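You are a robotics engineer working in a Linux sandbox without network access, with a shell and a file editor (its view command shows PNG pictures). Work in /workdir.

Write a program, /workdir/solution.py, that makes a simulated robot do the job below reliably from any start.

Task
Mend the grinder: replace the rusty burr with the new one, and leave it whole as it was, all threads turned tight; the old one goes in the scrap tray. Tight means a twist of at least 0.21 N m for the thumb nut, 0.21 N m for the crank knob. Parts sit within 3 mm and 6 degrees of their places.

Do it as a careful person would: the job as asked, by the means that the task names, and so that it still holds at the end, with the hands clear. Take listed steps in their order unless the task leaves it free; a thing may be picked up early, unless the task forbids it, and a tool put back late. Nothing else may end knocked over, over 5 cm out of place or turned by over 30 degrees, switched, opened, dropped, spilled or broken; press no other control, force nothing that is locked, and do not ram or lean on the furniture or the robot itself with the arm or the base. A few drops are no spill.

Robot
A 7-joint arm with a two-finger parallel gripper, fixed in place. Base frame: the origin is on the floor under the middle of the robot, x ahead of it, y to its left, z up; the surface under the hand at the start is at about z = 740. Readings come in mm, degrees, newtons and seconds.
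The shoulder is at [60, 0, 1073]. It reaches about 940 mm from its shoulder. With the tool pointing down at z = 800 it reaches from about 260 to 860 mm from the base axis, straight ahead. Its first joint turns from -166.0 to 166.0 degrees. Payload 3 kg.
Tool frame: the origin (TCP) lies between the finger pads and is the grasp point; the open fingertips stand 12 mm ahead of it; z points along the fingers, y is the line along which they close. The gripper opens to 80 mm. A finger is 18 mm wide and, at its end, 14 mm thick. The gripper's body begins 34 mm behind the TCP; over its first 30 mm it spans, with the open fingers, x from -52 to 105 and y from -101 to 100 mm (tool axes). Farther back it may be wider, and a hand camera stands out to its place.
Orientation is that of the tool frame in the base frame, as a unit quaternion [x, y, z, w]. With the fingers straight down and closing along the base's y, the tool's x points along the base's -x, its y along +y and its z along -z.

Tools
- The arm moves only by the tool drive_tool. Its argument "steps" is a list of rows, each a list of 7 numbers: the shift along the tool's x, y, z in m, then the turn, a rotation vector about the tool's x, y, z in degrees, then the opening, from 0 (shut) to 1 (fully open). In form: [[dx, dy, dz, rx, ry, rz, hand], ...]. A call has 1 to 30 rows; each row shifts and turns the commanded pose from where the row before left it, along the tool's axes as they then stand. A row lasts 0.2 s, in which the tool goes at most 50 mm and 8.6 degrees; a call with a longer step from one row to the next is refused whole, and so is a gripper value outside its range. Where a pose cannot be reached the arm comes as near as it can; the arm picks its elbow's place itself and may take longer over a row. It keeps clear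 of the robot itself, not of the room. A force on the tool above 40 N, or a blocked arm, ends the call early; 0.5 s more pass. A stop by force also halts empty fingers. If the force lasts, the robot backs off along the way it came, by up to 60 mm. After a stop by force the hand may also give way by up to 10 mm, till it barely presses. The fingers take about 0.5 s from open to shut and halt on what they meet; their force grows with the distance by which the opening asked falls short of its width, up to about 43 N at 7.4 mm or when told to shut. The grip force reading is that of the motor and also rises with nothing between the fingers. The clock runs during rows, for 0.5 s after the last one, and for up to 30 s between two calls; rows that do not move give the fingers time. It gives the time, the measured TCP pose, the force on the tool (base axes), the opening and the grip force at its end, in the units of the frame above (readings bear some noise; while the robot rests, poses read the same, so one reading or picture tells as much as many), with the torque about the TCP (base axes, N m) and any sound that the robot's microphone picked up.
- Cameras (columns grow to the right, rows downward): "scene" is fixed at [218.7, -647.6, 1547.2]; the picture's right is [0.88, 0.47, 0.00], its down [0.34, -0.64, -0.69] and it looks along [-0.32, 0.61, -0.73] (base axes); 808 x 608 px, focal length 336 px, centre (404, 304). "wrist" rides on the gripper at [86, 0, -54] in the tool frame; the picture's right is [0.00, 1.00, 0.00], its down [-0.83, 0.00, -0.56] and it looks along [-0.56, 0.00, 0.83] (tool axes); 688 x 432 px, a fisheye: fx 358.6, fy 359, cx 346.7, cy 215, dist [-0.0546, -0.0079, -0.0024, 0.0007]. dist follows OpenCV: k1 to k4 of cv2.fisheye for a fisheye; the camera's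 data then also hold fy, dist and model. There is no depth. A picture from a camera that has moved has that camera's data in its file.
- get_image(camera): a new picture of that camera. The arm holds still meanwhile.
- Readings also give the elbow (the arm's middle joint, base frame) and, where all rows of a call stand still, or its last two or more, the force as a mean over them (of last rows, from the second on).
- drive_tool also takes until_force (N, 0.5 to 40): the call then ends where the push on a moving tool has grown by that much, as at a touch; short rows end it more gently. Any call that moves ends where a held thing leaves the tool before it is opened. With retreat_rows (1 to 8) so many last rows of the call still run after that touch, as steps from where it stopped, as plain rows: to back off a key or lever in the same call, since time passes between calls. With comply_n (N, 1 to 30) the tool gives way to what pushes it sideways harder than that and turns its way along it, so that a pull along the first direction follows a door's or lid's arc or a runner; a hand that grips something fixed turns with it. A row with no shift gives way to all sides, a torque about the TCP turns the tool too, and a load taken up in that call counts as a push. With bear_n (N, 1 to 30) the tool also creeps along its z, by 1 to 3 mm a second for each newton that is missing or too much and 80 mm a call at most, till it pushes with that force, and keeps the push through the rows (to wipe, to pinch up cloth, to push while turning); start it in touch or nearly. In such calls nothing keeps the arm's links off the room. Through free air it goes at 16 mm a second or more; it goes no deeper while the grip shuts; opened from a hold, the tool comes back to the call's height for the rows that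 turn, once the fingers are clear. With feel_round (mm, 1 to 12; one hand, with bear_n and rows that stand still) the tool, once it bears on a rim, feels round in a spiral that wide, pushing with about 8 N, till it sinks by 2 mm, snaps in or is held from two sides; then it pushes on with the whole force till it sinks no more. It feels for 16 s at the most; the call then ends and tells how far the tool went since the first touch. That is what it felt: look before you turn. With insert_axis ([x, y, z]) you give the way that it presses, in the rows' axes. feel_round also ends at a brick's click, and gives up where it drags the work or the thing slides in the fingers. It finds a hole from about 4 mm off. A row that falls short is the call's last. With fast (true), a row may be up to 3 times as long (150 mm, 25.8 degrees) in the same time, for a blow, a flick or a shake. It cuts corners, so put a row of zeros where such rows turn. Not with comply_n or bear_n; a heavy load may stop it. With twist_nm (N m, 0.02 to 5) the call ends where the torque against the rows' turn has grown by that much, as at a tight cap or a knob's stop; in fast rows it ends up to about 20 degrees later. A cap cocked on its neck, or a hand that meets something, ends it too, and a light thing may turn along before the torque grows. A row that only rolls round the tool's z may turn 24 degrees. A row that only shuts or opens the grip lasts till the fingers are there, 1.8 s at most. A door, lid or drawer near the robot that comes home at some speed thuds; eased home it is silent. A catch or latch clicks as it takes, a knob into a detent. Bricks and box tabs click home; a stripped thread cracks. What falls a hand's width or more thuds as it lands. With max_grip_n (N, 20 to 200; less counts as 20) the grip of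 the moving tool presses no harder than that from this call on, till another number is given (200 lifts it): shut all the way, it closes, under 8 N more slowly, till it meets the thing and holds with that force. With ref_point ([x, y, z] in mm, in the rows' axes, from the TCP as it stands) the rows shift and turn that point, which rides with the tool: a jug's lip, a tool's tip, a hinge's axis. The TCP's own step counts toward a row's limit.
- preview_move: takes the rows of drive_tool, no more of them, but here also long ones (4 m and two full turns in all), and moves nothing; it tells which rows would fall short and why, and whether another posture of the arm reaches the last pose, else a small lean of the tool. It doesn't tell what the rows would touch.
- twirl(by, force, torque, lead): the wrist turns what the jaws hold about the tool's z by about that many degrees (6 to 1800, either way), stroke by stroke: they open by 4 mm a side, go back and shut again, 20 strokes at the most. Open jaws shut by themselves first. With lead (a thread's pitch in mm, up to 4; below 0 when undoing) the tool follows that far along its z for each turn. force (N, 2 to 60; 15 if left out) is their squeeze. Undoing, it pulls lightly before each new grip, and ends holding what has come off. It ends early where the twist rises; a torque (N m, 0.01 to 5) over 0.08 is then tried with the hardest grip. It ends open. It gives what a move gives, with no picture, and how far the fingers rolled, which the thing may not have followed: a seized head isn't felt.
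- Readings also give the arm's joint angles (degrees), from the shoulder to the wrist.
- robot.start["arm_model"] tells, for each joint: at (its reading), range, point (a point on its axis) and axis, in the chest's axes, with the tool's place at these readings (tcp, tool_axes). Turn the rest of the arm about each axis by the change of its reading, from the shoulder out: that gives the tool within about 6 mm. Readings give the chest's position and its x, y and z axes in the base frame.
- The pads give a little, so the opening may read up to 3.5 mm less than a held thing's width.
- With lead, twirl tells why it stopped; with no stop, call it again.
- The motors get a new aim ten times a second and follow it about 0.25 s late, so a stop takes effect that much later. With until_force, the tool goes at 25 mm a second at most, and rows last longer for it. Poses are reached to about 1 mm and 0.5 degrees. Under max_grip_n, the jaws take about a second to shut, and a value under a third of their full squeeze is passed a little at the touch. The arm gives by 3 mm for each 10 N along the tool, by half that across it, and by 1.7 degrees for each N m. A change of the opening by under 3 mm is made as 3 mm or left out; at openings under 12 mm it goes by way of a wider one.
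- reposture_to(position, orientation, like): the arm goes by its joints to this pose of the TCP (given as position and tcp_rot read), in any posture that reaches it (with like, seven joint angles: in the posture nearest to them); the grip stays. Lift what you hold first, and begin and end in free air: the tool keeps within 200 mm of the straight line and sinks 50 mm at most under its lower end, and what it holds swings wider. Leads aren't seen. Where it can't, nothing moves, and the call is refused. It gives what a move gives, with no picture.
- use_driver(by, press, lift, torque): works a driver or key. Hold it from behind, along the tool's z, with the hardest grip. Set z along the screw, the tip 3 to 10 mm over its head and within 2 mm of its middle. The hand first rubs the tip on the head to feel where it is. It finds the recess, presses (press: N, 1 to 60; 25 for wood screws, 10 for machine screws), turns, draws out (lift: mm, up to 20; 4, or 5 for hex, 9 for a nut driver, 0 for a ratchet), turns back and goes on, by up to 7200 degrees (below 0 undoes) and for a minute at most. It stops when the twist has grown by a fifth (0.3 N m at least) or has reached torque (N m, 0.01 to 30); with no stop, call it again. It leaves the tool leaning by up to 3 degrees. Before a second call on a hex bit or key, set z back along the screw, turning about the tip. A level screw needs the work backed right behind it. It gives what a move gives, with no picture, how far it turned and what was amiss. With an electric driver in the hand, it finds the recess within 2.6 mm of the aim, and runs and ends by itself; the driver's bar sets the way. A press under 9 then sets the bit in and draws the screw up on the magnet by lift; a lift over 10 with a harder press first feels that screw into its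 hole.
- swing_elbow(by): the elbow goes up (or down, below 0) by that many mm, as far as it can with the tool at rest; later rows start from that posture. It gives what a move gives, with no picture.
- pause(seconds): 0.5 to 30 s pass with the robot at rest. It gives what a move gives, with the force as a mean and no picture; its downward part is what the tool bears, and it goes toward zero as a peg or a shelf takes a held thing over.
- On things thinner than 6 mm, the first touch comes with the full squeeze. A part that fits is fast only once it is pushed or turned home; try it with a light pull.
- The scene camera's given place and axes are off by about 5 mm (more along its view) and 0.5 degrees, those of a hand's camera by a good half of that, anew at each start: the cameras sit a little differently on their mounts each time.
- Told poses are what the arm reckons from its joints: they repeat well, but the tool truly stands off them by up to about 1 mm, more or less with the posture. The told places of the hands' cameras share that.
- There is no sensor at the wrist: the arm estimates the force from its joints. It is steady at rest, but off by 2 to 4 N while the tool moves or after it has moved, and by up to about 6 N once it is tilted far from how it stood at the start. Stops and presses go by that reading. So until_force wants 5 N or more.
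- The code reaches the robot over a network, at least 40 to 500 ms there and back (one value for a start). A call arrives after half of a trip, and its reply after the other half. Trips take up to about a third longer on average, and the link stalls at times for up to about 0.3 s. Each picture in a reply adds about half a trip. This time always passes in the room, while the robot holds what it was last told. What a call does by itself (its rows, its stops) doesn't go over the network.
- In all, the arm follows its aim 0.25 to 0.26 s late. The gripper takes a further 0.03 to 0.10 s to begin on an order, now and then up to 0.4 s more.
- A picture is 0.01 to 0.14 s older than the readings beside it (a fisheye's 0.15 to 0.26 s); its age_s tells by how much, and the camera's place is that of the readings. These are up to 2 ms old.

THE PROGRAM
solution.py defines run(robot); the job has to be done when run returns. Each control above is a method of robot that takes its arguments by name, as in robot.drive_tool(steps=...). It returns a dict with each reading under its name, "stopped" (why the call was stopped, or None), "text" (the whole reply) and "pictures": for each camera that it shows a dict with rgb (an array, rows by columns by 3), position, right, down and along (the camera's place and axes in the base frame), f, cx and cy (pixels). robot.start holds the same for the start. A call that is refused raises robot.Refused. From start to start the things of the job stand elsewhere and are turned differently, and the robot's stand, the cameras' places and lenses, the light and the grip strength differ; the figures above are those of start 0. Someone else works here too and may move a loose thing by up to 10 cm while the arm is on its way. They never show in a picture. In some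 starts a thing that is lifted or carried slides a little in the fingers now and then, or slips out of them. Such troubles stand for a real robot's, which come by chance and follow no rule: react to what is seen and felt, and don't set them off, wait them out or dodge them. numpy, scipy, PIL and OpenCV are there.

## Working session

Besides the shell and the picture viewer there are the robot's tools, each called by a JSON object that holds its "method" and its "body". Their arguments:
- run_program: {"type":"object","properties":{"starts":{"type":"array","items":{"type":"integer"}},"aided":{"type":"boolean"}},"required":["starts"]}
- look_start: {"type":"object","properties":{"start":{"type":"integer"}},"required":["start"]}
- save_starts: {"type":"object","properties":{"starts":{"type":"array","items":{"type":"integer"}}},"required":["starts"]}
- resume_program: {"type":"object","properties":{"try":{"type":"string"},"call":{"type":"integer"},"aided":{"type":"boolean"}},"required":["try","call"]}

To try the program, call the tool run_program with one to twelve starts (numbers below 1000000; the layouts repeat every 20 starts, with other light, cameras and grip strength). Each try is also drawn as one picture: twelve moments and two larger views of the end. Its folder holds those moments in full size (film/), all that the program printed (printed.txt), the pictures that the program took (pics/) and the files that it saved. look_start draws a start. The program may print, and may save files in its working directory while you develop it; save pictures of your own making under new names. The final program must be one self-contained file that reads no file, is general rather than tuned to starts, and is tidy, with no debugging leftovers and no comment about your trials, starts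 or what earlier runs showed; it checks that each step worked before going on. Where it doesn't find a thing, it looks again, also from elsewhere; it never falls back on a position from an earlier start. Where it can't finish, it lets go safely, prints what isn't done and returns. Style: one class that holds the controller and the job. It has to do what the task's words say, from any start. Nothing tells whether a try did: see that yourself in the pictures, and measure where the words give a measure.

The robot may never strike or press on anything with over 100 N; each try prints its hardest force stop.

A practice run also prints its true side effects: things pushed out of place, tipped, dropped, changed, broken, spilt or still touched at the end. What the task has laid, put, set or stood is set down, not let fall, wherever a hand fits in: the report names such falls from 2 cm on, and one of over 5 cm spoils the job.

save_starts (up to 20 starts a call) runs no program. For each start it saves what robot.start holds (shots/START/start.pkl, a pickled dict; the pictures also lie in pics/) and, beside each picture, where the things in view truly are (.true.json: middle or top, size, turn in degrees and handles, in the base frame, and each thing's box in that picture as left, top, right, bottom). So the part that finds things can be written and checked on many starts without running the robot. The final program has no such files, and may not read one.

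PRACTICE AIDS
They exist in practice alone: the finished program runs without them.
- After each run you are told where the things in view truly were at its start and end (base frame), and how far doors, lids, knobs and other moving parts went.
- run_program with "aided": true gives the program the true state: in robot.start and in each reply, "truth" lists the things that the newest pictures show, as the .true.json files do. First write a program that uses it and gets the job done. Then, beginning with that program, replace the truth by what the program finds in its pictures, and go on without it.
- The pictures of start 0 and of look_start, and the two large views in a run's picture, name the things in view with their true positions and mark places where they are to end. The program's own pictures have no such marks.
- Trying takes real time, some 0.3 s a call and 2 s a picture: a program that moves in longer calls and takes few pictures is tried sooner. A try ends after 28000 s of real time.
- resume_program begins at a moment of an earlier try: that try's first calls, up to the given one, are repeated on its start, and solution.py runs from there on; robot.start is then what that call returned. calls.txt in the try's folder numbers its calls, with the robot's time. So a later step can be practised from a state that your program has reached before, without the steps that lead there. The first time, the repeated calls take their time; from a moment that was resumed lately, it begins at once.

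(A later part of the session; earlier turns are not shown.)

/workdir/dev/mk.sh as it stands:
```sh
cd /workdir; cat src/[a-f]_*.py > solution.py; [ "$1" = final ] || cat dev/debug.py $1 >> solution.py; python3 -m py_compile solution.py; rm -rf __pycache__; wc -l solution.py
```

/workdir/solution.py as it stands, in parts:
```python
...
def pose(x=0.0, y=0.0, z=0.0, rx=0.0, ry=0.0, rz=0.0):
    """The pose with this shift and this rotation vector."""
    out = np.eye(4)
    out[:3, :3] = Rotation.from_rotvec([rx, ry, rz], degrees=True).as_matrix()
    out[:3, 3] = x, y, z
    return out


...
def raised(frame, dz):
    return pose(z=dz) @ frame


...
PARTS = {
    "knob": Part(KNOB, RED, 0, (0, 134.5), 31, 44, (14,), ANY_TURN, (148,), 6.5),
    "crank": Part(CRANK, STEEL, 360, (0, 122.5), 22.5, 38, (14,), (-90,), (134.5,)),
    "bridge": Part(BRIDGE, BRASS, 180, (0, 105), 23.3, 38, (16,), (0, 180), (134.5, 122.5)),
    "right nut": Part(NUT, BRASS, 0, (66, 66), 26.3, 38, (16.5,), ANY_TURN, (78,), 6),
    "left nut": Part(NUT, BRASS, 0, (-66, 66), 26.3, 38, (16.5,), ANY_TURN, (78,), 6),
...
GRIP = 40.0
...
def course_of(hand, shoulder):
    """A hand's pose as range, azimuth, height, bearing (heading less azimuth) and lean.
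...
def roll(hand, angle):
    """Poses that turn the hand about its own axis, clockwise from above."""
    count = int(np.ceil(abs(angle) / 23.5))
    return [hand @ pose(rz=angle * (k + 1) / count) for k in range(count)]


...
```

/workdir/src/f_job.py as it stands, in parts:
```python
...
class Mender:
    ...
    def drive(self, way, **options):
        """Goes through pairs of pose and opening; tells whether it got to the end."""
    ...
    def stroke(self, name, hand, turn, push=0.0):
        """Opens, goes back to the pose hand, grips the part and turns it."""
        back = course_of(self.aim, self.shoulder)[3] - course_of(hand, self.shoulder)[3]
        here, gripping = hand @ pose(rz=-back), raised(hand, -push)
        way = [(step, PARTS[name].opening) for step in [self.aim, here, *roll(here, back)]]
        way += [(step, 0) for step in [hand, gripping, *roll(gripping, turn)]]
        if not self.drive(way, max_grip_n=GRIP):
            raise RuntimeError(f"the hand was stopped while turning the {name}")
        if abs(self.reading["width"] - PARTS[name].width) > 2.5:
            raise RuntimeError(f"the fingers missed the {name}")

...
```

{"method": "run_program", "body": {"starts": [800,801,802,804,805,808,809,813,816,817,818,819]}}

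```text
start 800: the program ran to its end; ended at 1660 s after 630 calls; force stops 0; side effects: none; picture: runs/065_start800/film.png
truly, at the start (base frame, mm): new burr middle [660.0, 313.0, 755.0], turned -158.0 degrees; ring burr middle [550.0, 409.0, 787.0], turned -45.0 degrees; grinder hopper middle [550.0, 409.0, 822.0], turned -45.0 degrees; bearing bridge middle [550.0, 409.0, 854.0], turned -45.0 degrees; grinder crank middle [578.0, 437.0, 890.0], turned -45.0 degrees; thumb nut middle [503.0, 455.0, 814.0], turned -45.0 degrees; thumb nut middle [597.0, 362.0, 814.0], turned -45.0 degrees; crank knob middle [550.0, 409.0, 884.0], turned -45.0 degrees; scrap tray top [425.0, 678.0, 744.0], turned -153.0 degrees
truly, at the end (base frame, mm): new burr middle [550.0, 409.0, 793.0], turned 135.0 degrees; ring burr middle [551.0, 409.0, 787.0], turned -44.0 degrees; grinder hopper middle [550.0, 408.0, 822.0], turned -45.0 degrees; bearing bridge middle [550.0, 409.0, 854.0], turned -46.0 degrees; grinder crank middle [579.0, 436.0, 890.0], turned -47.0 degrees; thumb nut middle [503.0, 455.0, 814.0], turned -178.0 degrees; thumb nut middle [597.0, 362.0, 814.0], turned 175.0 degrees; crank knob middle [550.0, 409.0, 884.0], turned 139.0 degrees; rusty burr middle [425.0, 680.0, 759.0], turned -134.0 degrees; scrap tray top [425.0, 678.0, 744.0], turned -153.0 degrees; leaflet middle [829.0, 509.0, 873.0], turned -51.0 degrees; scrap tray middle [425.0, 678.0, 752.0], turned -63.0 degrees
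The grinder is mended.

start 801: the program ran to its end; ended at 1390 s after 604 calls; force stops 0; side effects: none; picture: runs/065_start801/film.png
truly, at the start (base frame, mm): new burr middle [329.0, -315.0, 755.0], turned 147.0 degrees; ring burr middle [373.0, -444.0, 787.0], turned -135.0 degrees; grinder hopper middle [373.0, -444.0, 822.0], turned -135.0 degrees; bearing bridge middle [373.0, -444.0, 854.0], turned -135.0 degrees; grinder crank middle [401.0, -472.0, 890.0], turned -135.0 degrees; thumb nut middle [420.0, -397.0, 814.0], turned -135.0 degrees; thumb nut middle [327.0, -491.0, 814.0], turned -135.0 degrees; crank knob middle [373.0, -444.0, 884.0], turned -135.0 degrees; rusty burr middle [373.0, -444.0, 793.0], turned -135.0 degrees; scrap tray top [491.0, -238.0, 744.0], turned 112.0 degrees; scrap tray middle [491.0, -238.0, 752.0], turned -158.0 degrees
truly, at the end (base frame, mm): new burr middle [373.0, -444.0, 793.0], turned -45.0 degrees; ring burr middle [374.0, -445.0, 787.0], turned -135.0 degrees; grinder hopper middle [374.0, -444.0, 823.0], turned -135.0 degrees; bearing bridge middle [374.0, -445.0, 854.0], turned -135.0 degrees; grinder crank middle [400.0, -473.0, 890.0], turned -137.0 degrees; thumb nut middle [420.0, -397.0, 814.0], turned 135.0 degrees; thumb nut middle [327.0, -491.0, 814.0], turned 4.0 degrees; crank knob middle [373.0, -444.0, 884.0], turned -113.0 degrees; rusty burr middle [491.0, -238.0, 759.0], turned 150.0 degrees; scrap tray top [491.0, -238.0, 744.0], turned 112.0 degrees; scrap tray middle [491.0, -238.0, 752.0], turned -158.0 degrees; leaflet middle [666.0, -614.0, 873.0], turned -126.0 degrees
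The grinder is mended.

start 802: the program ran to its end; ended at 1591 s after 654 calls; force stops 0; side effects: none; picture: runs/065_start802/film.png
truly, at the start (base frame, mm): new burr middle [521.0, 293.0, 755.0], turned -129.0 degrees; ring burr middle [515.0, 444.0, 787.0], turned -45.0 degrees; grinder hopper middle [515.0, 444.0, 822.0], turned -45.0 degrees; bearing bridge middle [515.0, 444.0, 854.0], turned -45.0 degrees; grinder crank middle [543.0, 472.0, 890.0], turned -45.0 degrees; thumb nut middle [468.0, 491.0, 814.0], turned -45.0 degrees; thumb nut middle [561.0, 398.0, 814.0], turned -45.0 degrees; crank knob middle [515.0, 444.0, 884.0], turned -45.0 degrees; scrap tray top [349.0, 577.0, 744.0], turned -152.0 degrees
truly, at the end (base frame, mm): new burr middle [515.0, 444.0, 793.0], turned 135.0 degrees; ring burr middle [515.0, 445.0, 787.0], turned -26.0 degrees; grinder hopper middle [515.0, 445.0, 823.0], turned -45.0 degrees; bearing bridge middle [515.0, 445.0, 854.0], turned -46.0 degrees; grinder crank middle [543.0, 472.0, 890.0], turned -46.0 degrees; thumb nut middle [468.0, 491.0, 814.0], turned 108.0 degrees; thumb nut middle [561.0, 397.0, 814.0], turned 86.0 degrees; crank knob middle [515.0, 444.0, 884.0], turned 137.0 degrees; rusty burr middle [350.0, 579.0, 759.0], turned -146.0 degrees; scrap tray top [349.0, 578.0, 744.0], turned -152.0 degrees; leaflet middle [723.0, 571.0, 873.0], turned -51.0 degrees; scrap tray middle [349.0, 578.0, 752.0], turned -62.0 degrees
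Trouble: the ring slipped out of the fingers.
Trouble: the ring slipped out of the fingers.
The grinder is mended.

start 804: the program ran to its end; ended at 1656 s after 601 calls; force stops 0; side effects: none; picture: runs/065_start804/film.png
truly, at the start (base frame, mm): new burr middle [761.0, 347.0, 755.0], turned 138.0 degrees; ring burr middle [585.0, 303.0, 787.0], turned -45.0 degrees; grinder hopper middle [585.0, 303.0, 822.0], turned -45.0 degrees; bearing bridge middle [586.0, 303.0, 854.0], turned -45.0 degrees; grinder crank middle [613.0, 331.0, 890.0], turned -45.0 degrees; thumb nut middle [539.0, 349.0, 814.0], turned -45.0 degrees; thumb nut middle [632.0, 256.0, 814.0], turned -45.0 degrees; crank knob middle [585.0, 303.0, 884.0], turned -45.0 degrees; scrap tray top [434.0, 441.0, 744.0], turned -171.0 degrees
truly, at the end (base frame, mm): new burr middle [586.0, 303.0, 793.0], turned 44.0 degrees; ring burr middle [586.0, 303.0, 787.0], turned -45.0 degrees; grinder hopper middle [586.0, 303.0, 822.0], turned -45.0 degrees; bearing bridge middle [586.0, 303.0, 854.0], turned -45.0 degrees; grinder crank middle [614.0, 330.0, 890.0], turned -46.0 degrees; thumb nut middle [539.0, 349.0, 814.0], turned 55.0 degrees; thumb nut middle [632.0, 256.0, 814.0], turned 113.0 degrees; crank knob middle [585.0, 303.0, 884.0], turned 107.0 degrees; rusty burr middle [434.0, 442.0, 759.0], turned -52.0 degrees; scrap tray top [434.0, 441.0, 744.0], turned -171.0 degrees; scrap tray middle [434.0, 441.0, 752.0], turned -81.0 degrees; leaflet middle [820.0, 536.0, 873.0], turned -52.0 degrees
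The grinder is mended.

start 805: the program ran to its end; ended at 1395 s after 615 calls; force stops 1, the hardest at 41 N; side effects: none; picture: runs/065_start805/film.png
truly, at the start (base frame, mm): new burr middle [392.0, -187.0, 755.0], turned 34.0 degrees; ring burr middle [578.0, -100.0, 787.0], turned -90.0 degrees; grinder hopper middle [578.0, -100.0, 822.0], turned -90.0 degrees; bearing bridge middle [578.0, -100.0, 854.0], turned -90.0 degrees; grinder crank middle [618.0, -100.0, 890.0], turned -90.0 degrees; thumb nut middle [578.0, -34.0, 814.0], turned -90.0 degrees; thumb nut middle [578.0, -166.0, 814.0], turned -90.0 degrees; crank knob middle [578.0, -100.0, 884.0], turned -90.0 degrees; scrap tray top [552.0, 211.0, 744.0], turned -167.0 degrees; scrap tray middle [552.0, 211.0, 752.0], turned -77.0 degrees
truly, at the end (base frame, mm): new burr middle [578.0, -100.0, 793.0], turned -1.0 degrees; ring burr middle [579.0, -100.0, 787.0], turned -90.0 degrees; grinder hopper middle [579.0, -101.0, 823.0], turned -90.0 degrees; bearing bridge middle [578.0, -100.0, 854.0], turned -91.0 degrees; grinder crank middle [617.0, -101.0, 890.0], turned -92.0 degrees; thumb nut middle [578.0, -34.0, 814.0], turned -169.0 degrees; thumb nut middle [578.0, -166.0, 814.0], turned 41.0 degrees; crank knob middle [578.0, -100.0, 884.0], turned 48.0 degrees; rusty burr middle [552.0, 212.0, 759.0], turned -172.0 degrees; scrap tray top [552.0, 211.0, 744.0], turned -167.0 degrees; leaflet middle [869.0, 39.0, 873.0], turned -93.0 degrees; scrap tray middle [552.0, 211.0, 752.0], turned -77.0 degrees
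Trouble: the left nut slipped out of the fingers.
The grinder is mended.

start 808: the program ran to its end; ended at 1553 s after 613 calls; force stops 0; side effects: none; picture: runs/065_start808/film.png
truly, at the start (base frame, mm): new burr middle [730.0, 328.0, 755.0], turned -36.0 degrees; ring burr middle [550.0, 338.0, 787.0], turned -45.0 degrees; grinder hopper middle [550.0, 338.0, 822.0], turned -45.0 degrees; bearing bridge middle [550.0, 338.0, 854.0], turned -45.0 degrees; grinder crank middle [578.0, 366.0, 890.0], turned -45.0 degrees; thumb nut middle [503.0, 385.0, 814.0], turned -45.0 degrees; thumb nut middle [597.0, 291.0, 814.0], turned -45.0 degrees; crank knob middle [550.0, 338.0, 884.0], turned -45.0 degrees; scrap tray top [342.0, 481.0, 744.0], turned -109.0 degrees
truly, at the end (base frame, mm): new burr middle [550.0, 338.0, 793.0], turned -135.0 degrees; ring burr middle [551.0, 339.0, 787.0], turned -46.0 degrees; grinder hopper middle [551.0, 339.0, 823.0], turned -45.0 degrees; bearing bridge middle [550.0, 339.0, 854.0], turned -46.0 degrees; grinder crank middle [579.0, 365.0, 890.0], turned -47.0 degrees; thumb nut middle [503.0, 385.0, 814.0], turned 152.0 degrees; thumb nut middle [597.0, 291.0, 814.0], turned 103.0 degrees; crank knob middle [550.0, 338.0, 884.0], turned 102.0 degrees; rusty burr middle [342.0, 480.0, 759.0], turned -45.0 degrees; scrap tray top [342.0, 481.0, 744.0], turned -109.0 degrees; scrap tray middle [342.0, 481.0, 752.0], turned -19.0 degrees; leaflet middle [699.0, 664.0, 873.0], turned -49.0 degrees
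The grinder is mended.

start 809: the program ran to its end; ended at 1492 s after 598 calls; force stops 0; side effects: none; picture: runs/065_start809/film.png
truly, at the start (base frame, mm): new burr middle [341.0, 651.0, 755.0], turned 160.0 degrees; ring burr middle [200.0, 578.0, 787.0], turned 0.0 degrees; grinder hopper middle [200.0, 578.0, 822.0], turned 0.0 degrees; bearing bridge middle [200.0, 578.0, 854.0], turned 0.0 degrees; grinder crank middle [200.0, 617.0, 890.0], turned 0.0 degrees; thumb nut middle [134.0, 578.0, 814.0], turned 0.0 degrees; thumb nut middle [266.0, 578.0, 814.0], turned 0.0 degrees; crank knob middle [200.0, 578.0, 884.0], turned 0.0 degrees; scrap tray top [21.0, 649.0, 744.0], turned -115.0 degrees; scrap tray middle [21.0, 649.0, 752.0], turned -25.0 degrees
truly, at the end (base frame, mm): new burr middle [200.0, 578.0, 793.0], turned 89.0 degrees; ring burr middle [201.0, 578.0, 787.0], turned 0.0 degrees; grinder hopper middle [200.0, 579.0, 823.0], turned 0.0 degrees; bearing bridge middle [200.0, 579.0, 854.0], turned -1.0 degrees; grinder crank middle [201.0, 618.0, 890.0], turned -2.0 degrees; thumb nut middle [134.0, 578.0, 814.0], turned -74.0 degrees; thumb nut middle [266.0, 578.0, 813.0], turned 105.0 degrees; crank knob middle [200.0, 578.0, 884.0], turned -168.0 degrees; rusty burr middle [21.0, 650.0, 759.0], turned -86.0 degrees; scrap tray top [21.0, 649.0, 744.0], turned -115.0 degrees; scrap tray middle [21.0, 649.0, 752.0], turned -25.0 degrees; leaflet middle [83.0, 886.0, 873.0], turned -3.0 degrees
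The grinder is mended.

start 813: the program ran to its end; ended at 1584 s after 641 calls; force stops 0; side effects: none; picture: runs/065_start813/film.png
truly, at the start (base frame, mm): new burr middle [231.0, 820.0, 755.0], turned 149.0 degrees; ring burr middle [200.0, 678.0, 787.0], turned 0.0 degrees; grinder hopper middle [200.0, 678.0, 822.0], turned 0.0 degrees; bearing bridge middle [200.0, 678.0, 854.0], turned 0.0 degrees; grinder crank middle [200.0, 717.0, 890.0], turned 0.0 degrees; thumb nut middle [134.0, 678.0, 814.0], turned 0.0 degrees; thumb nut middle [266.0, 678.0, 814.0], turned 0.0 degrees; crank knob middle [200.0, 678.0, 884.0], turned 0.0 degrees; rusty burr middle [200.0, 678.0, 793.0], turned 0.0 degrees; scrap tray top [-3.0, 724.0, 744.0], turned -51.0 degrees
truly, at the end (base frame, mm): new burr middle [200.0, 678.0, 793.0], turned 89.0 degrees; ring burr middle [200.0, 678.0, 787.0], turned 0.0 degrees; grinder hopper middle [201.0, 679.0, 822.0], turned 0.0 degrees; bearing bridge middle [200.0, 678.0, 854.0], turned -1.0 degrees; grinder crank middle [200.0, 717.0, 890.0], turned -1.0 degrees; thumb nut middle [134.0, 678.0, 814.0], turned 130.0 degrees; thumb nut middle [266.0, 678.0, 814.0], turned -156.0 degrees; crank knob middle [200.0, 678.0, 884.0], turned -178.0 degrees; rusty burr middle [-3.0, 725.0, 759.0], turned -25.0 degrees; scrap tray top [-3.0, 724.0, 744.0], turned -51.0 degrees; scrap tray middle [-3.0, 724.0, 752.0], turned 39.0 degrees; leaflet middle [186.0, 1022.0, 873.0], turned 1.0 degrees
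Trouble: the bridge slipped out of the fingers.
Trouble: the hand fell short of its goal.
Trouble: the new burr slipped out of the fingers.
The grinder is mended.

start 816: the program ran to its end; ended at 1454 s after 618 calls; force stops 0; side effects: none; picture: runs/065_start816/film.png
truly, at the start (base frame, mm): new burr middle [719.0, 386.0, 755.0], turned -63.0 degrees; ring burr middle [515.0, 515.0, 787.0], turned -45.0 degrees; grinder hopper middle [515.0, 515.0, 822.0], turned -45.0 degrees; bearing bridge middle [515.0, 515.0, 854.0], turned -45.0 degrees; grinder crank middle [543.0, 543.0, 890.0], turned -45.0 degrees; thumb nut middle [468.0, 561.0, 814.0], turned -45.0 degrees; thumb nut middle [561.0, 468.0, 814.0], turned -45.0 degrees; crank knob middle [515.0, 515.0, 884.0], turned -45.0 degrees; scrap tray top [388.0, 619.0, 744.0], turned 138.0 degrees; scrap tray middle [388.0, 619.0, 752.0], turned -132.0 degrees
truly, at the end (base frame, mm): new burr middle [515.0, 515.0, 793.0], turned -45.0 degrees; ring burr middle [515.0, 514.0, 787.0], turned -45.0 degrees; grinder hopper middle [515.0, 515.0, 822.0], turned -45.0 degrees; bearing bridge middle [515.0, 515.0, 854.0], turned -46.0 degrees; grinder crank middle [543.0, 542.0, 890.0], turned -46.0 degrees; thumb nut middle [468.0, 561.0, 814.0], turned 76.0 degrees; thumb nut middle [561.0, 468.0, 814.0], turned 113.0 degrees; crank knob middle [515.0, 515.0, 884.0], turned 141.0 degrees; rusty burr middle [388.0, 619.0, 759.0], turned -89.0 degrees; scrap tray top [388.0, 619.0, 744.0], turned 138.0 degrees; scrap tray middle [388.0, 619.0, 752.0], turned -132.0 degrees; leaflet middle [824.0, 665.0, 873.0], turned -39.0 degrees
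The grinder is mended.

start 817: the program ran to its end; ended at 1450 s after 590 calls; force stops 0; side effects: none; picture: runs/065_start817/film.png
truly, at the start (base frame, mm): new burr middle [450.0, -114.0, 755.0], turned -174.0 degrees; ring burr middle [578.0, -100.0, 787.0], turned -90.0 degrees; grinder hopper middle [578.0, -100.0, 822.0], turned -90.0 degrees; bearing bridge middle [578.0, -100.0, 854.0], turned -90.0 degrees; grinder crank middle [617.0, -100.0, 890.0], turned -90.0 degrees; thumb nut middle [578.0, -34.0, 814.0], turned -90.0 degrees; thumb nut middle [578.0, -166.0, 814.0], turned -90.0 degrees; crank knob middle [578.0, -100.0, 884.0], turned -90.0 degrees; rusty burr middle [578.0, -100.0, 793.0], turned -90.0 degrees; scrap tray top [650.0, 90.0, 744.0], turned -141.0 degrees; scrap tray middle [650.0, 90.0, 752.0], turned -51.0 degrees
truly, at the end (base frame, mm): new burr middle [578.0, -100.0, 793.0], turned -179.0 degrees; ring burr middle [579.0, -101.0, 787.0], turned -91.0 degrees; grinder hopper middle [578.0, -101.0, 823.0], turned -90.0 degrees; bearing bridge middle [578.0, -100.0, 854.0], turned -90.0 degrees; grinder crank middle [617.0, -101.0, 890.0], turned -92.0 degrees; thumb nut middle [578.0, -34.0, 814.0], turned 97.0 degrees; thumb nut middle [578.0, -166.0, 814.0], turned 54.0 degrees; crank knob middle [578.0, -100.0, 884.0], turned 49.0 degrees; rusty burr middle [652.0, 90.0, 759.0], turned -97.0 degrees; scrap tray top [650.0, 90.0, 744.0], turned -141.0 degrees; scrap tray middle [650.0, 90.0, 752.0], turned -51.0 degrees; leaflet middle [905.0, -70.0, 873.0], turned -85.0 degrees
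The grinder is mended.

start 818: the program ran to its end; ended at 1669 s after 615 calls; force stops 0; side effects: none; picture: runs/065_start818/film.png
truly, at the start (base frame, mm): new burr middle [542.0, 595.0, 755.0], turned -134.0 degrees; ring burr middle [621.0, 480.0, 787.0], turned -45.0 degrees; grinder hopper middle [621.0, 480.0, 822.0], turned -45.0 degrees; bearing bridge middle [621.0, 480.0, 854.0], turned -45.0 degrees; grinder crank middle [649.0, 507.0, 890.0], turned -45.0 degrees; thumb nut middle [574.0, 526.0, 814.0], turned -45.0 degrees; thumb nut middle [667.0, 433.0, 814.0], turned -45.0 degrees; crank knob middle [621.0, 480.0, 884.0], turned -45.0 degrees; scrap tray top [358.0, 573.0, 744.0], turned -136.0 degrees
truly, at the end (base frame, mm): new burr middle [621.0, 480.0, 793.0], turned 136.0 degrees; ring burr middle [620.0, 479.0, 787.0], turned -45.0 degrees; grinder hopper middle [621.0, 480.0, 822.0], turned -45.0 degrees; bearing bridge middle [621.0, 480.0, 854.0], turned -46.0 degrees; grinder crank middle [649.0, 507.0, 890.0], turned -47.0 degrees; thumb nut middle [574.0, 526.0, 814.0], turned 147.0 degrees; thumb nut middle [667.0, 433.0, 814.0], turned 144.0 degrees; crank knob middle [621.0, 480.0, 884.0], turned 139.0 degrees; rusty burr middle [359.0, 574.0, 759.0], turned -102.0 degrees; scrap tray top [358.0, 573.0, 744.0], turned -136.0 degrees; leaflet middle [794.0, 713.0, 873.0], turned -45.0 degrees; scrap tray middle [358.0, 573.0, 752.0], turned -46.0 degrees
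The grinder is mended.

start 819: the program ran to its end; ended at 1643 s after 640 calls; force stops 1, the hardest at 40 N; side effects: none; picture: runs/065_start819/film.png
truly, at the start (base frame, mm): new burr middle [635.0, -363.0, 755.0], turned 127.0 degrees; ring burr middle [578.0, -150.0, 787.0], turned -90.0 degrees; grinder hopper middle [578.0, -150.0, 822.0], turned -90.0 degrees; bearing bridge middle [578.0, -150.0, 854.0], turned -90.0 degrees; grinder crank middle [618.0, -150.0, 890.0], turned -90.0 degrees; thumb nut middle [578.0, -84.0, 814.0], turned -90.0 degrees; thumb nut middle [578.0, -216.0, 814.0], turned -90.0 degrees; crank knob middle [578.0, -150.0, 884.0], turned -90.0 degrees; scrap tray top [596.0, 126.0, 744.0], turned -146.0 degrees
truly, at the end (base frame, mm): new burr middle [578.0, -150.0, 793.0], turned 90.0 degrees; ring burr middle [578.0, -149.0, 787.0], turned -90.0 degrees; grinder hopper middle [579.0, -150.0, 822.0], turned -90.0 degrees; bearing bridge middle [578.0, -150.0, 854.0], turned -91.0 degrees; grinder crank middle [617.0, -151.0, 890.0], turned -92.0 degrees; thumb nut middle [578.0, -84.0, 814.0], turned -120.0 degrees; thumb nut middle [578.0, -216.0, 814.0], turned 69.0 degrees; crank knob middle [578.0, -150.0, 884.0], turned -133.0 degrees; rusty burr middle [599.0, 126.0, 759.0], turned -119.0 degrees; scrap tray top [596.0, 126.0, 744.0], turned -146.0 degrees; leaflet middle [885.0, -103.0, 873.0], turned -79.0 degrees; scrap tray middle [596.0, 126.0, 752.0], turned -56.0 degrees
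Trouble: the hand was stopped while turning the knob.
The grinder is mended.
```

```bash
cd /workdir; for d in runs/065_*; do echo $d $(grep closed $d/log.txt | head -1 | cut -d' ' -f6) $(grep -h "twists\|SOUND" $d/log.txt | sed 's/ *twists/|/; s/ nut//'); done
```

```text
runs/065_start800 36.8 | right -0.02 0.21 -0.22 0.20 0.20 -0.34 0.14 0.23 -0.18 0.07 0.42 | left 0.20 0.29 0.30 | right 0.02 0.04 -0.16 -0.02 0.39 -0.27 0.09 0.31 | left -0.09 0.43 0.12 -0.01 0.35 | knob 0.04 -0.02 -0.04 0.08 0.32 0.50
runs/065_start801 42.3 | right -0.03 0.07 0.61 -0.24 0.31 | left 0.28 0.49 | right -0.02 0.27 0.23 | left 0.55 0.44 | knob -0.04 0.05 0.01 0.09 0.22 0.57 0.62
runs/065_start802 39.3 #205 SOUND ['heard: thud'] | right -0.02 0.03 0.47 0.13 0.22 | left 0.28 0.57 | right 0.25 0.20 -0.26 0.32 | left 0.50 0.18 0.27 | knob -0.03 0.06 -0.03 0.14 0.26 0.47
runs/065_start804 40.4 | right -0.12 0.41 0.29 | left 0.38 0.03 0.42 | right 0.43 0.00 0.26 | left 0.22 0.23 0.36 | knob -0.04 -0.08 0.04 0.08 0.38 0.43
runs/065_start805 36.3 #303 SOUND ['heard: thud'] | right 0.03 0.01 0.42 0.05 0.39 | left 0.25 0.44 | right 0.12 0.31 -0.12 0.13 0.23 | left 0.37 0.16 0.45 | knob 0.04 -0.02 0.05 0.08 0.40 0.69
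runs/065_start808 36.9 | right -0.03 0.13 0.38 0.29 | left 0.31 0.15 0.15 0.28 | right 0.26 0.20 0.44 | left 0.14 -0.15 0.16 0.26 0.04 0.23 | knob -0.07 0.05 0.09 0.06 0.43 0.41
runs/065_start809 37.1 | right -0.02 -0.03 0.18 0.40 0.04 0.21 0.26 | left 0.23 -0.06 0.23 | right 0.50 0.14 0.28 | left 0.29 -0.04 0.14 0.23 | knob -0.03 0.04 -0.01 0.10 0.24 0.25
runs/065_start813 35.4 #74 SOUND ['heard: thud'] #246 SOUND ['heard: thud'] | right 0.01 0.15 0.22 0.42 0.00 0.27 | left 0.38 0.22 | right 0.40 -0.02 0.14 0.40 | left -0.05 0.28 -0.14 0.28 | knob -0.02 -0.10 0.09 0.11 0.31 0.56
runs/065_start816 41.3 | right -0.02 0.29 0.30 | left 0.37 0.37 | right 0.31 -0.14 0.18 0.21 0.05 0.19 0.39 | left 0.18 -0.07 0.09 0.31 -0.14 -0.03 0.47 | knob -0.03 0.04 -0.01 0.01 0.35 0.64
runs/065_start817 39.8 | right 0.03 0.12 0.40 -0.23 0.32 | left 0.39 0.32 | right -0.15 0.31 0.50 | left 0.75 0.33 | knob 0.00 0.00 -0.01 0.12 0.30 0.64
runs/065_start818 36.7 | right -0.02 -0.10 0.50 -0.02 0.15 0.34 | left 0.26 0.11 0.34 | right -0.28 0.09 0.42 -0.25 0.26 | left 0.29 0.17 0.48 | knob -0.04 -0.02 -0.03 -0.04 0.37 0.44
runs/065_start819 36.8 | right 0.07 0.36 0.26 | left 0.33 0.03 0.30 | right 0.39 0.04 0.37 | left 0.24 0.15 0.21 0.22 0.05 0.38 | knob 0.01 0.00 -0.02 0.05 0.44 0.74
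```

```bash
cd /workdir; for k in 805 819; do echo == $k; grep -n -B9 -A12 "STOPPED.*above\|STOPPED.*40 N\|STOPPED.*limit" runs/065_start$k/log.txt | cut -c1-260; done; grep -n -B8 -A8 "fell short" runs/065_start813/log.txt | cut -c1-220
```

```text
== 805
215-  #546 press 0.4 [ 0.62 -0.05] [0.4, 0.5, 0.1] foot 150.9
216-  #547 press 0.8 [0.52 0.05] [1.1, 1.4, 3.4] foot 145.8
217-  #548 press 2.7 [ 0.42 -0.05] [0.1, 1.4, 5.6] foot 145.7
218-  #549 press -0.2 [0.22 0.15] [0.6, 1.5, 0.3] foot 142.5
219-  #550 press -0.3 [0.32 0.15] [0.9, 1.8, 0.3] foot 142.7
220-  #551 press 2.2 [ 0.22 -0.25] [-2.2, -1.1, 3.6] foot 140.7
221-  #563 seat knob 0.72 [-1.1  0.6  1.7  0.4  1.1 -0. ] 
222-== persist tighten knob #563 t=1297 cpu=53
223-  #567 press 0.3 [ 0.19 -0.27] [-0.5, 0.8, 0.4] 
224:  #586 STOPPED stopped in row 1: the force on the tool passed its limit at 41 N (the readings are from after the stop); the commanded pose is now the measured one [-0.1, 1.5, -0.4] 36.3 [579.1, -100.1, 889.7]
225-  #588 seat knob 0.78 [-1.2  0.4  0.7 -0.1  2.   0. ] 
226-  twists knob 0.04 -0.02 0.05 0.08 0.40 0.69
227-== persist scrap rusty burr #588 t=1338 cpu=53
228-  #592 confirm rusty burr True [0.87 0.88 0.88 0.87 0.89 0.87 0.88 0.87 0.88] [140. -99.  -0.] 
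229-  #594 press -0.4 [0.86 0.56] [1.2, 1.2, 0.7] 
230-  #596 confirm rusty burr True [0.89 0.89 0.89 0.89 0.88 0.89 0.89 0.89 0.86] [140. -99.   0.] 
231-  #598 closed 23.0 35.9 [484. -30. 772. 236.  -0.] [-14.  26. -13. 138.  19.  17. -70.]
232-  #602 hold [ 0.1 -0.5  0.   0. ] 0.87 w 23.0 
233-  #604 press 2.1 [0.5  0.34] [-2.1, 0.6, 5.1] foot 4.1
234-  #607 confirm rusty burr True [0.78 0.78 0.8  0.81 0.8  0.79 0.81 0.8  0.79] [-312.  -26.    4.] 
235-== persist look_over #607 t=1376 cpu=55
236-  #613 seat hopper 0.57 [ 0.6  0.8 -0.1  0.1 -0.  -0.2] 
== 819
195-  #509 confirm knob True [0.67 0.67 0.6 ] [179. -60.  -0.] 
196-  #511 closed 30.0 37.1 [564. -36. 755. 225.   0.] [-37.  35.   1. 121.  -2.  23. -44.]
197-  #513 hold [-0.   0.3 -0.   0. ] 0.62 w 30.0 
198-  #515 press -0.3 [-0.09 -0.16] [1.5, 0.2, 0.1] foot 151.7
199-  #516 hold [-0.   0.2 -0.1  0. ] 0.61 w 30.0 
200-  #517 press 0.1 [ 0.29 -0.13] [2.0, 0.3, 0.3] foot 150.6
201-  #518 press 0.4 [ 0.19 -0.23] [1.6, 1.6, 1.3] foot 145.4
202-  #519 press -0.2 [ 0.39 -0.03] [0.5, -0.3, 0.6] foot 142.8
203-  #520 press 2.2 [ 0.29 -0.33] [-0.8, 0.6, 3.1] foot 140.7
204:  #526 STOPPED stopped in row 1: the force on the tool passed its limit at 40 N (the readings are from after the stop); the commanded pose is now the measured one [0.1, 0.2, -0.5] 37.2 [580.3, -151.0, 893.4]
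205-!! Trouble: the hand was stopped while turning the knob.
206-== recover knob #526 t=1342 cpu=44
207-  on_grinder knob True [0.76 0.76] [  1.  -1. 139.] 
208-  #542 press -0.1 [ 0.12 -0.17] [1.5, 0.4, -0.4] 
209-  #548 press 0.5 [ 0.18 -0.22] [0.6, -1.6, -1.8] 
210-  #549 press 0.4 [ 0.18 -0.02] [1.5, 0.0, -2.2] 
211-  #550 press 0.2 [-0.42 -0.12] [2.3, -0.1, -2.1] foot 160.2
212-  #552 hold [1.8 0.  0.1 7.4] 0.67 w 31.2 
213-  #555 hold [ 0.   0.4 -0.   0. ] 0.44 w 31.2 
214-  #557 press 3.0 [0.01 0.13] [-0.1, 2.0, 7.8] foot 1.0
215-  #560 confirm knob True [0.78 0.78 0.78] [183. -59.  -0.] 
216-  #562 confirm knob True [0.73 0.73 0.74] [183. -59.  -0.] 
69-  #210 press -0.1 [ 0.73 -0.57] [2.7, 0.9, -0.8] 
70-  #212 closed 23.2 36.3 [688.  78. 812.  20.  55.] [ 51.  46.  29. 100. 142.  13.   5.]
71-  #213 press -0.3 [ 0.41 -0.3 ] [3.2, 1.6, -2.5] foot 57.8
72-  #215 hold [0.1 0.4 0.  0. ] 0.86 w 23.2 
73-  #217 hold [-0.3 -0.  -0.   0. ] 0.83 w 23.2 
74-  #219 press 2.4 [ 0.06 -0.44] [0.3, -1.6, 2.9] foot 0.4
75-  #222 confirm rusty burr True [0.85 0.85 0.85 0.85 0.85 0.85 0.85 0.85 0.85] [ 260. -100.   -0.] 
76-== persist put_on new burr #222 t=613 cpu=60
77:!! Trouble: the hand fell short of its goal.
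78-== recover new burr #225 t=621 cpu=60
79-== hunt new burr #226 t=622 cpu=60
80-  #228 swing [59.5, 1.0, 7.4, 113.9, 0.0, 65.2, 49.9]
81-  spot new burr True [0.88 0.88 0.88 0.87 0.87 0.86] 
82-  #239 confirm new burr True [0.71 0.7  0.71 0.72 0.71 0.71 0.72 0.71 0.71] [ 30. 142.  -0.] 
83-  #241 press -0.4 [0.89 0.68] [3.0, -0.4, -1.4] 
84-  #243 confirm new burr True [0.63 0.63 0.63 0.64 0.64 0.63 0.63 0.64 0.55] [ 30. 142.  -0.] 
85-  #245 closed 23.2 35.9 [838.  78. 776. 310.  27.] [  75.   77.   14.   44.  -46.   50. -104.]
```

```bash
cd /workdir; python3 - <<'E'
s=open('src/f_job.py').read()
a=s.index('        """Opens, goes back to the pose hand'); b=s.index('        if abs(self.reading["width"] - PARTS[name].width) > 2.5:')
s=s[:a]+'''        """Opens, goes back to the pose hand, grips the part and turns it; once more if a jolt stops the hand."""
        for _ in range(2):
            back = course_of(self.aim, self.shoulder)[3] - course_of(hand, self.shoulder)[3]
            here, gripping = hand @ pose(rz=-back), raised(hand, -push)
            way = [(step, PARTS[name].opening) for step in [self.aim, here, *roll(here, back)]]
            way += [(step, 0) for step in [hand, gripping, *roll(gripping, turn)]]
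            if self.drive(way, max_grip_n=GRIP):
                break
        else:
            raise RuntimeError(f"the hand was stopped while turning the {name}")
'''+s[b:]
open('src/f_job.py','w').write(s)
E
sh dev/mk.sh final; awk 'length>120' solution.py; sed -n '/def stroke(/,/def unscrew/p' solution.py; cp -r src dev/bak/src_066; tail -5 solution.py
```

```text
1542 solution.py
    def stroke(self, name, hand, turn, push=0.0):
        """Opens, goes back to the pose hand, grips the part and turns it; once more if a jolt stops the hand."""
        for _ in range(2):
            back = course_of(self.aim, self.shoulder)[3] - course_of(hand, self.shoulder)[3]
            here, gripping = hand @ pose(rz=-back), raised(hand, -push)
            way = [(step, PARTS[name].opening) for step in [self.aim, here, *roll(here, back)]]
            way += [(step, 0) for step in [hand, gripping, *roll(gripping, turn)]]
            if self.drive(way, max_grip_n=GRIP):
                break
        else:
            raise RuntimeError(f"the hand was stopped while turning the {name}")
        if abs(self.reading["width"] - PARTS[name].width) > 2.5:
            raise RuntimeError(f"the fingers missed the {name}")

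    def unscrew(self, name):
        print(f"Not done: {', '.join(left)}." if left else "The grinder is mended.")


def run(robot):
    Mender(robot).work()
```

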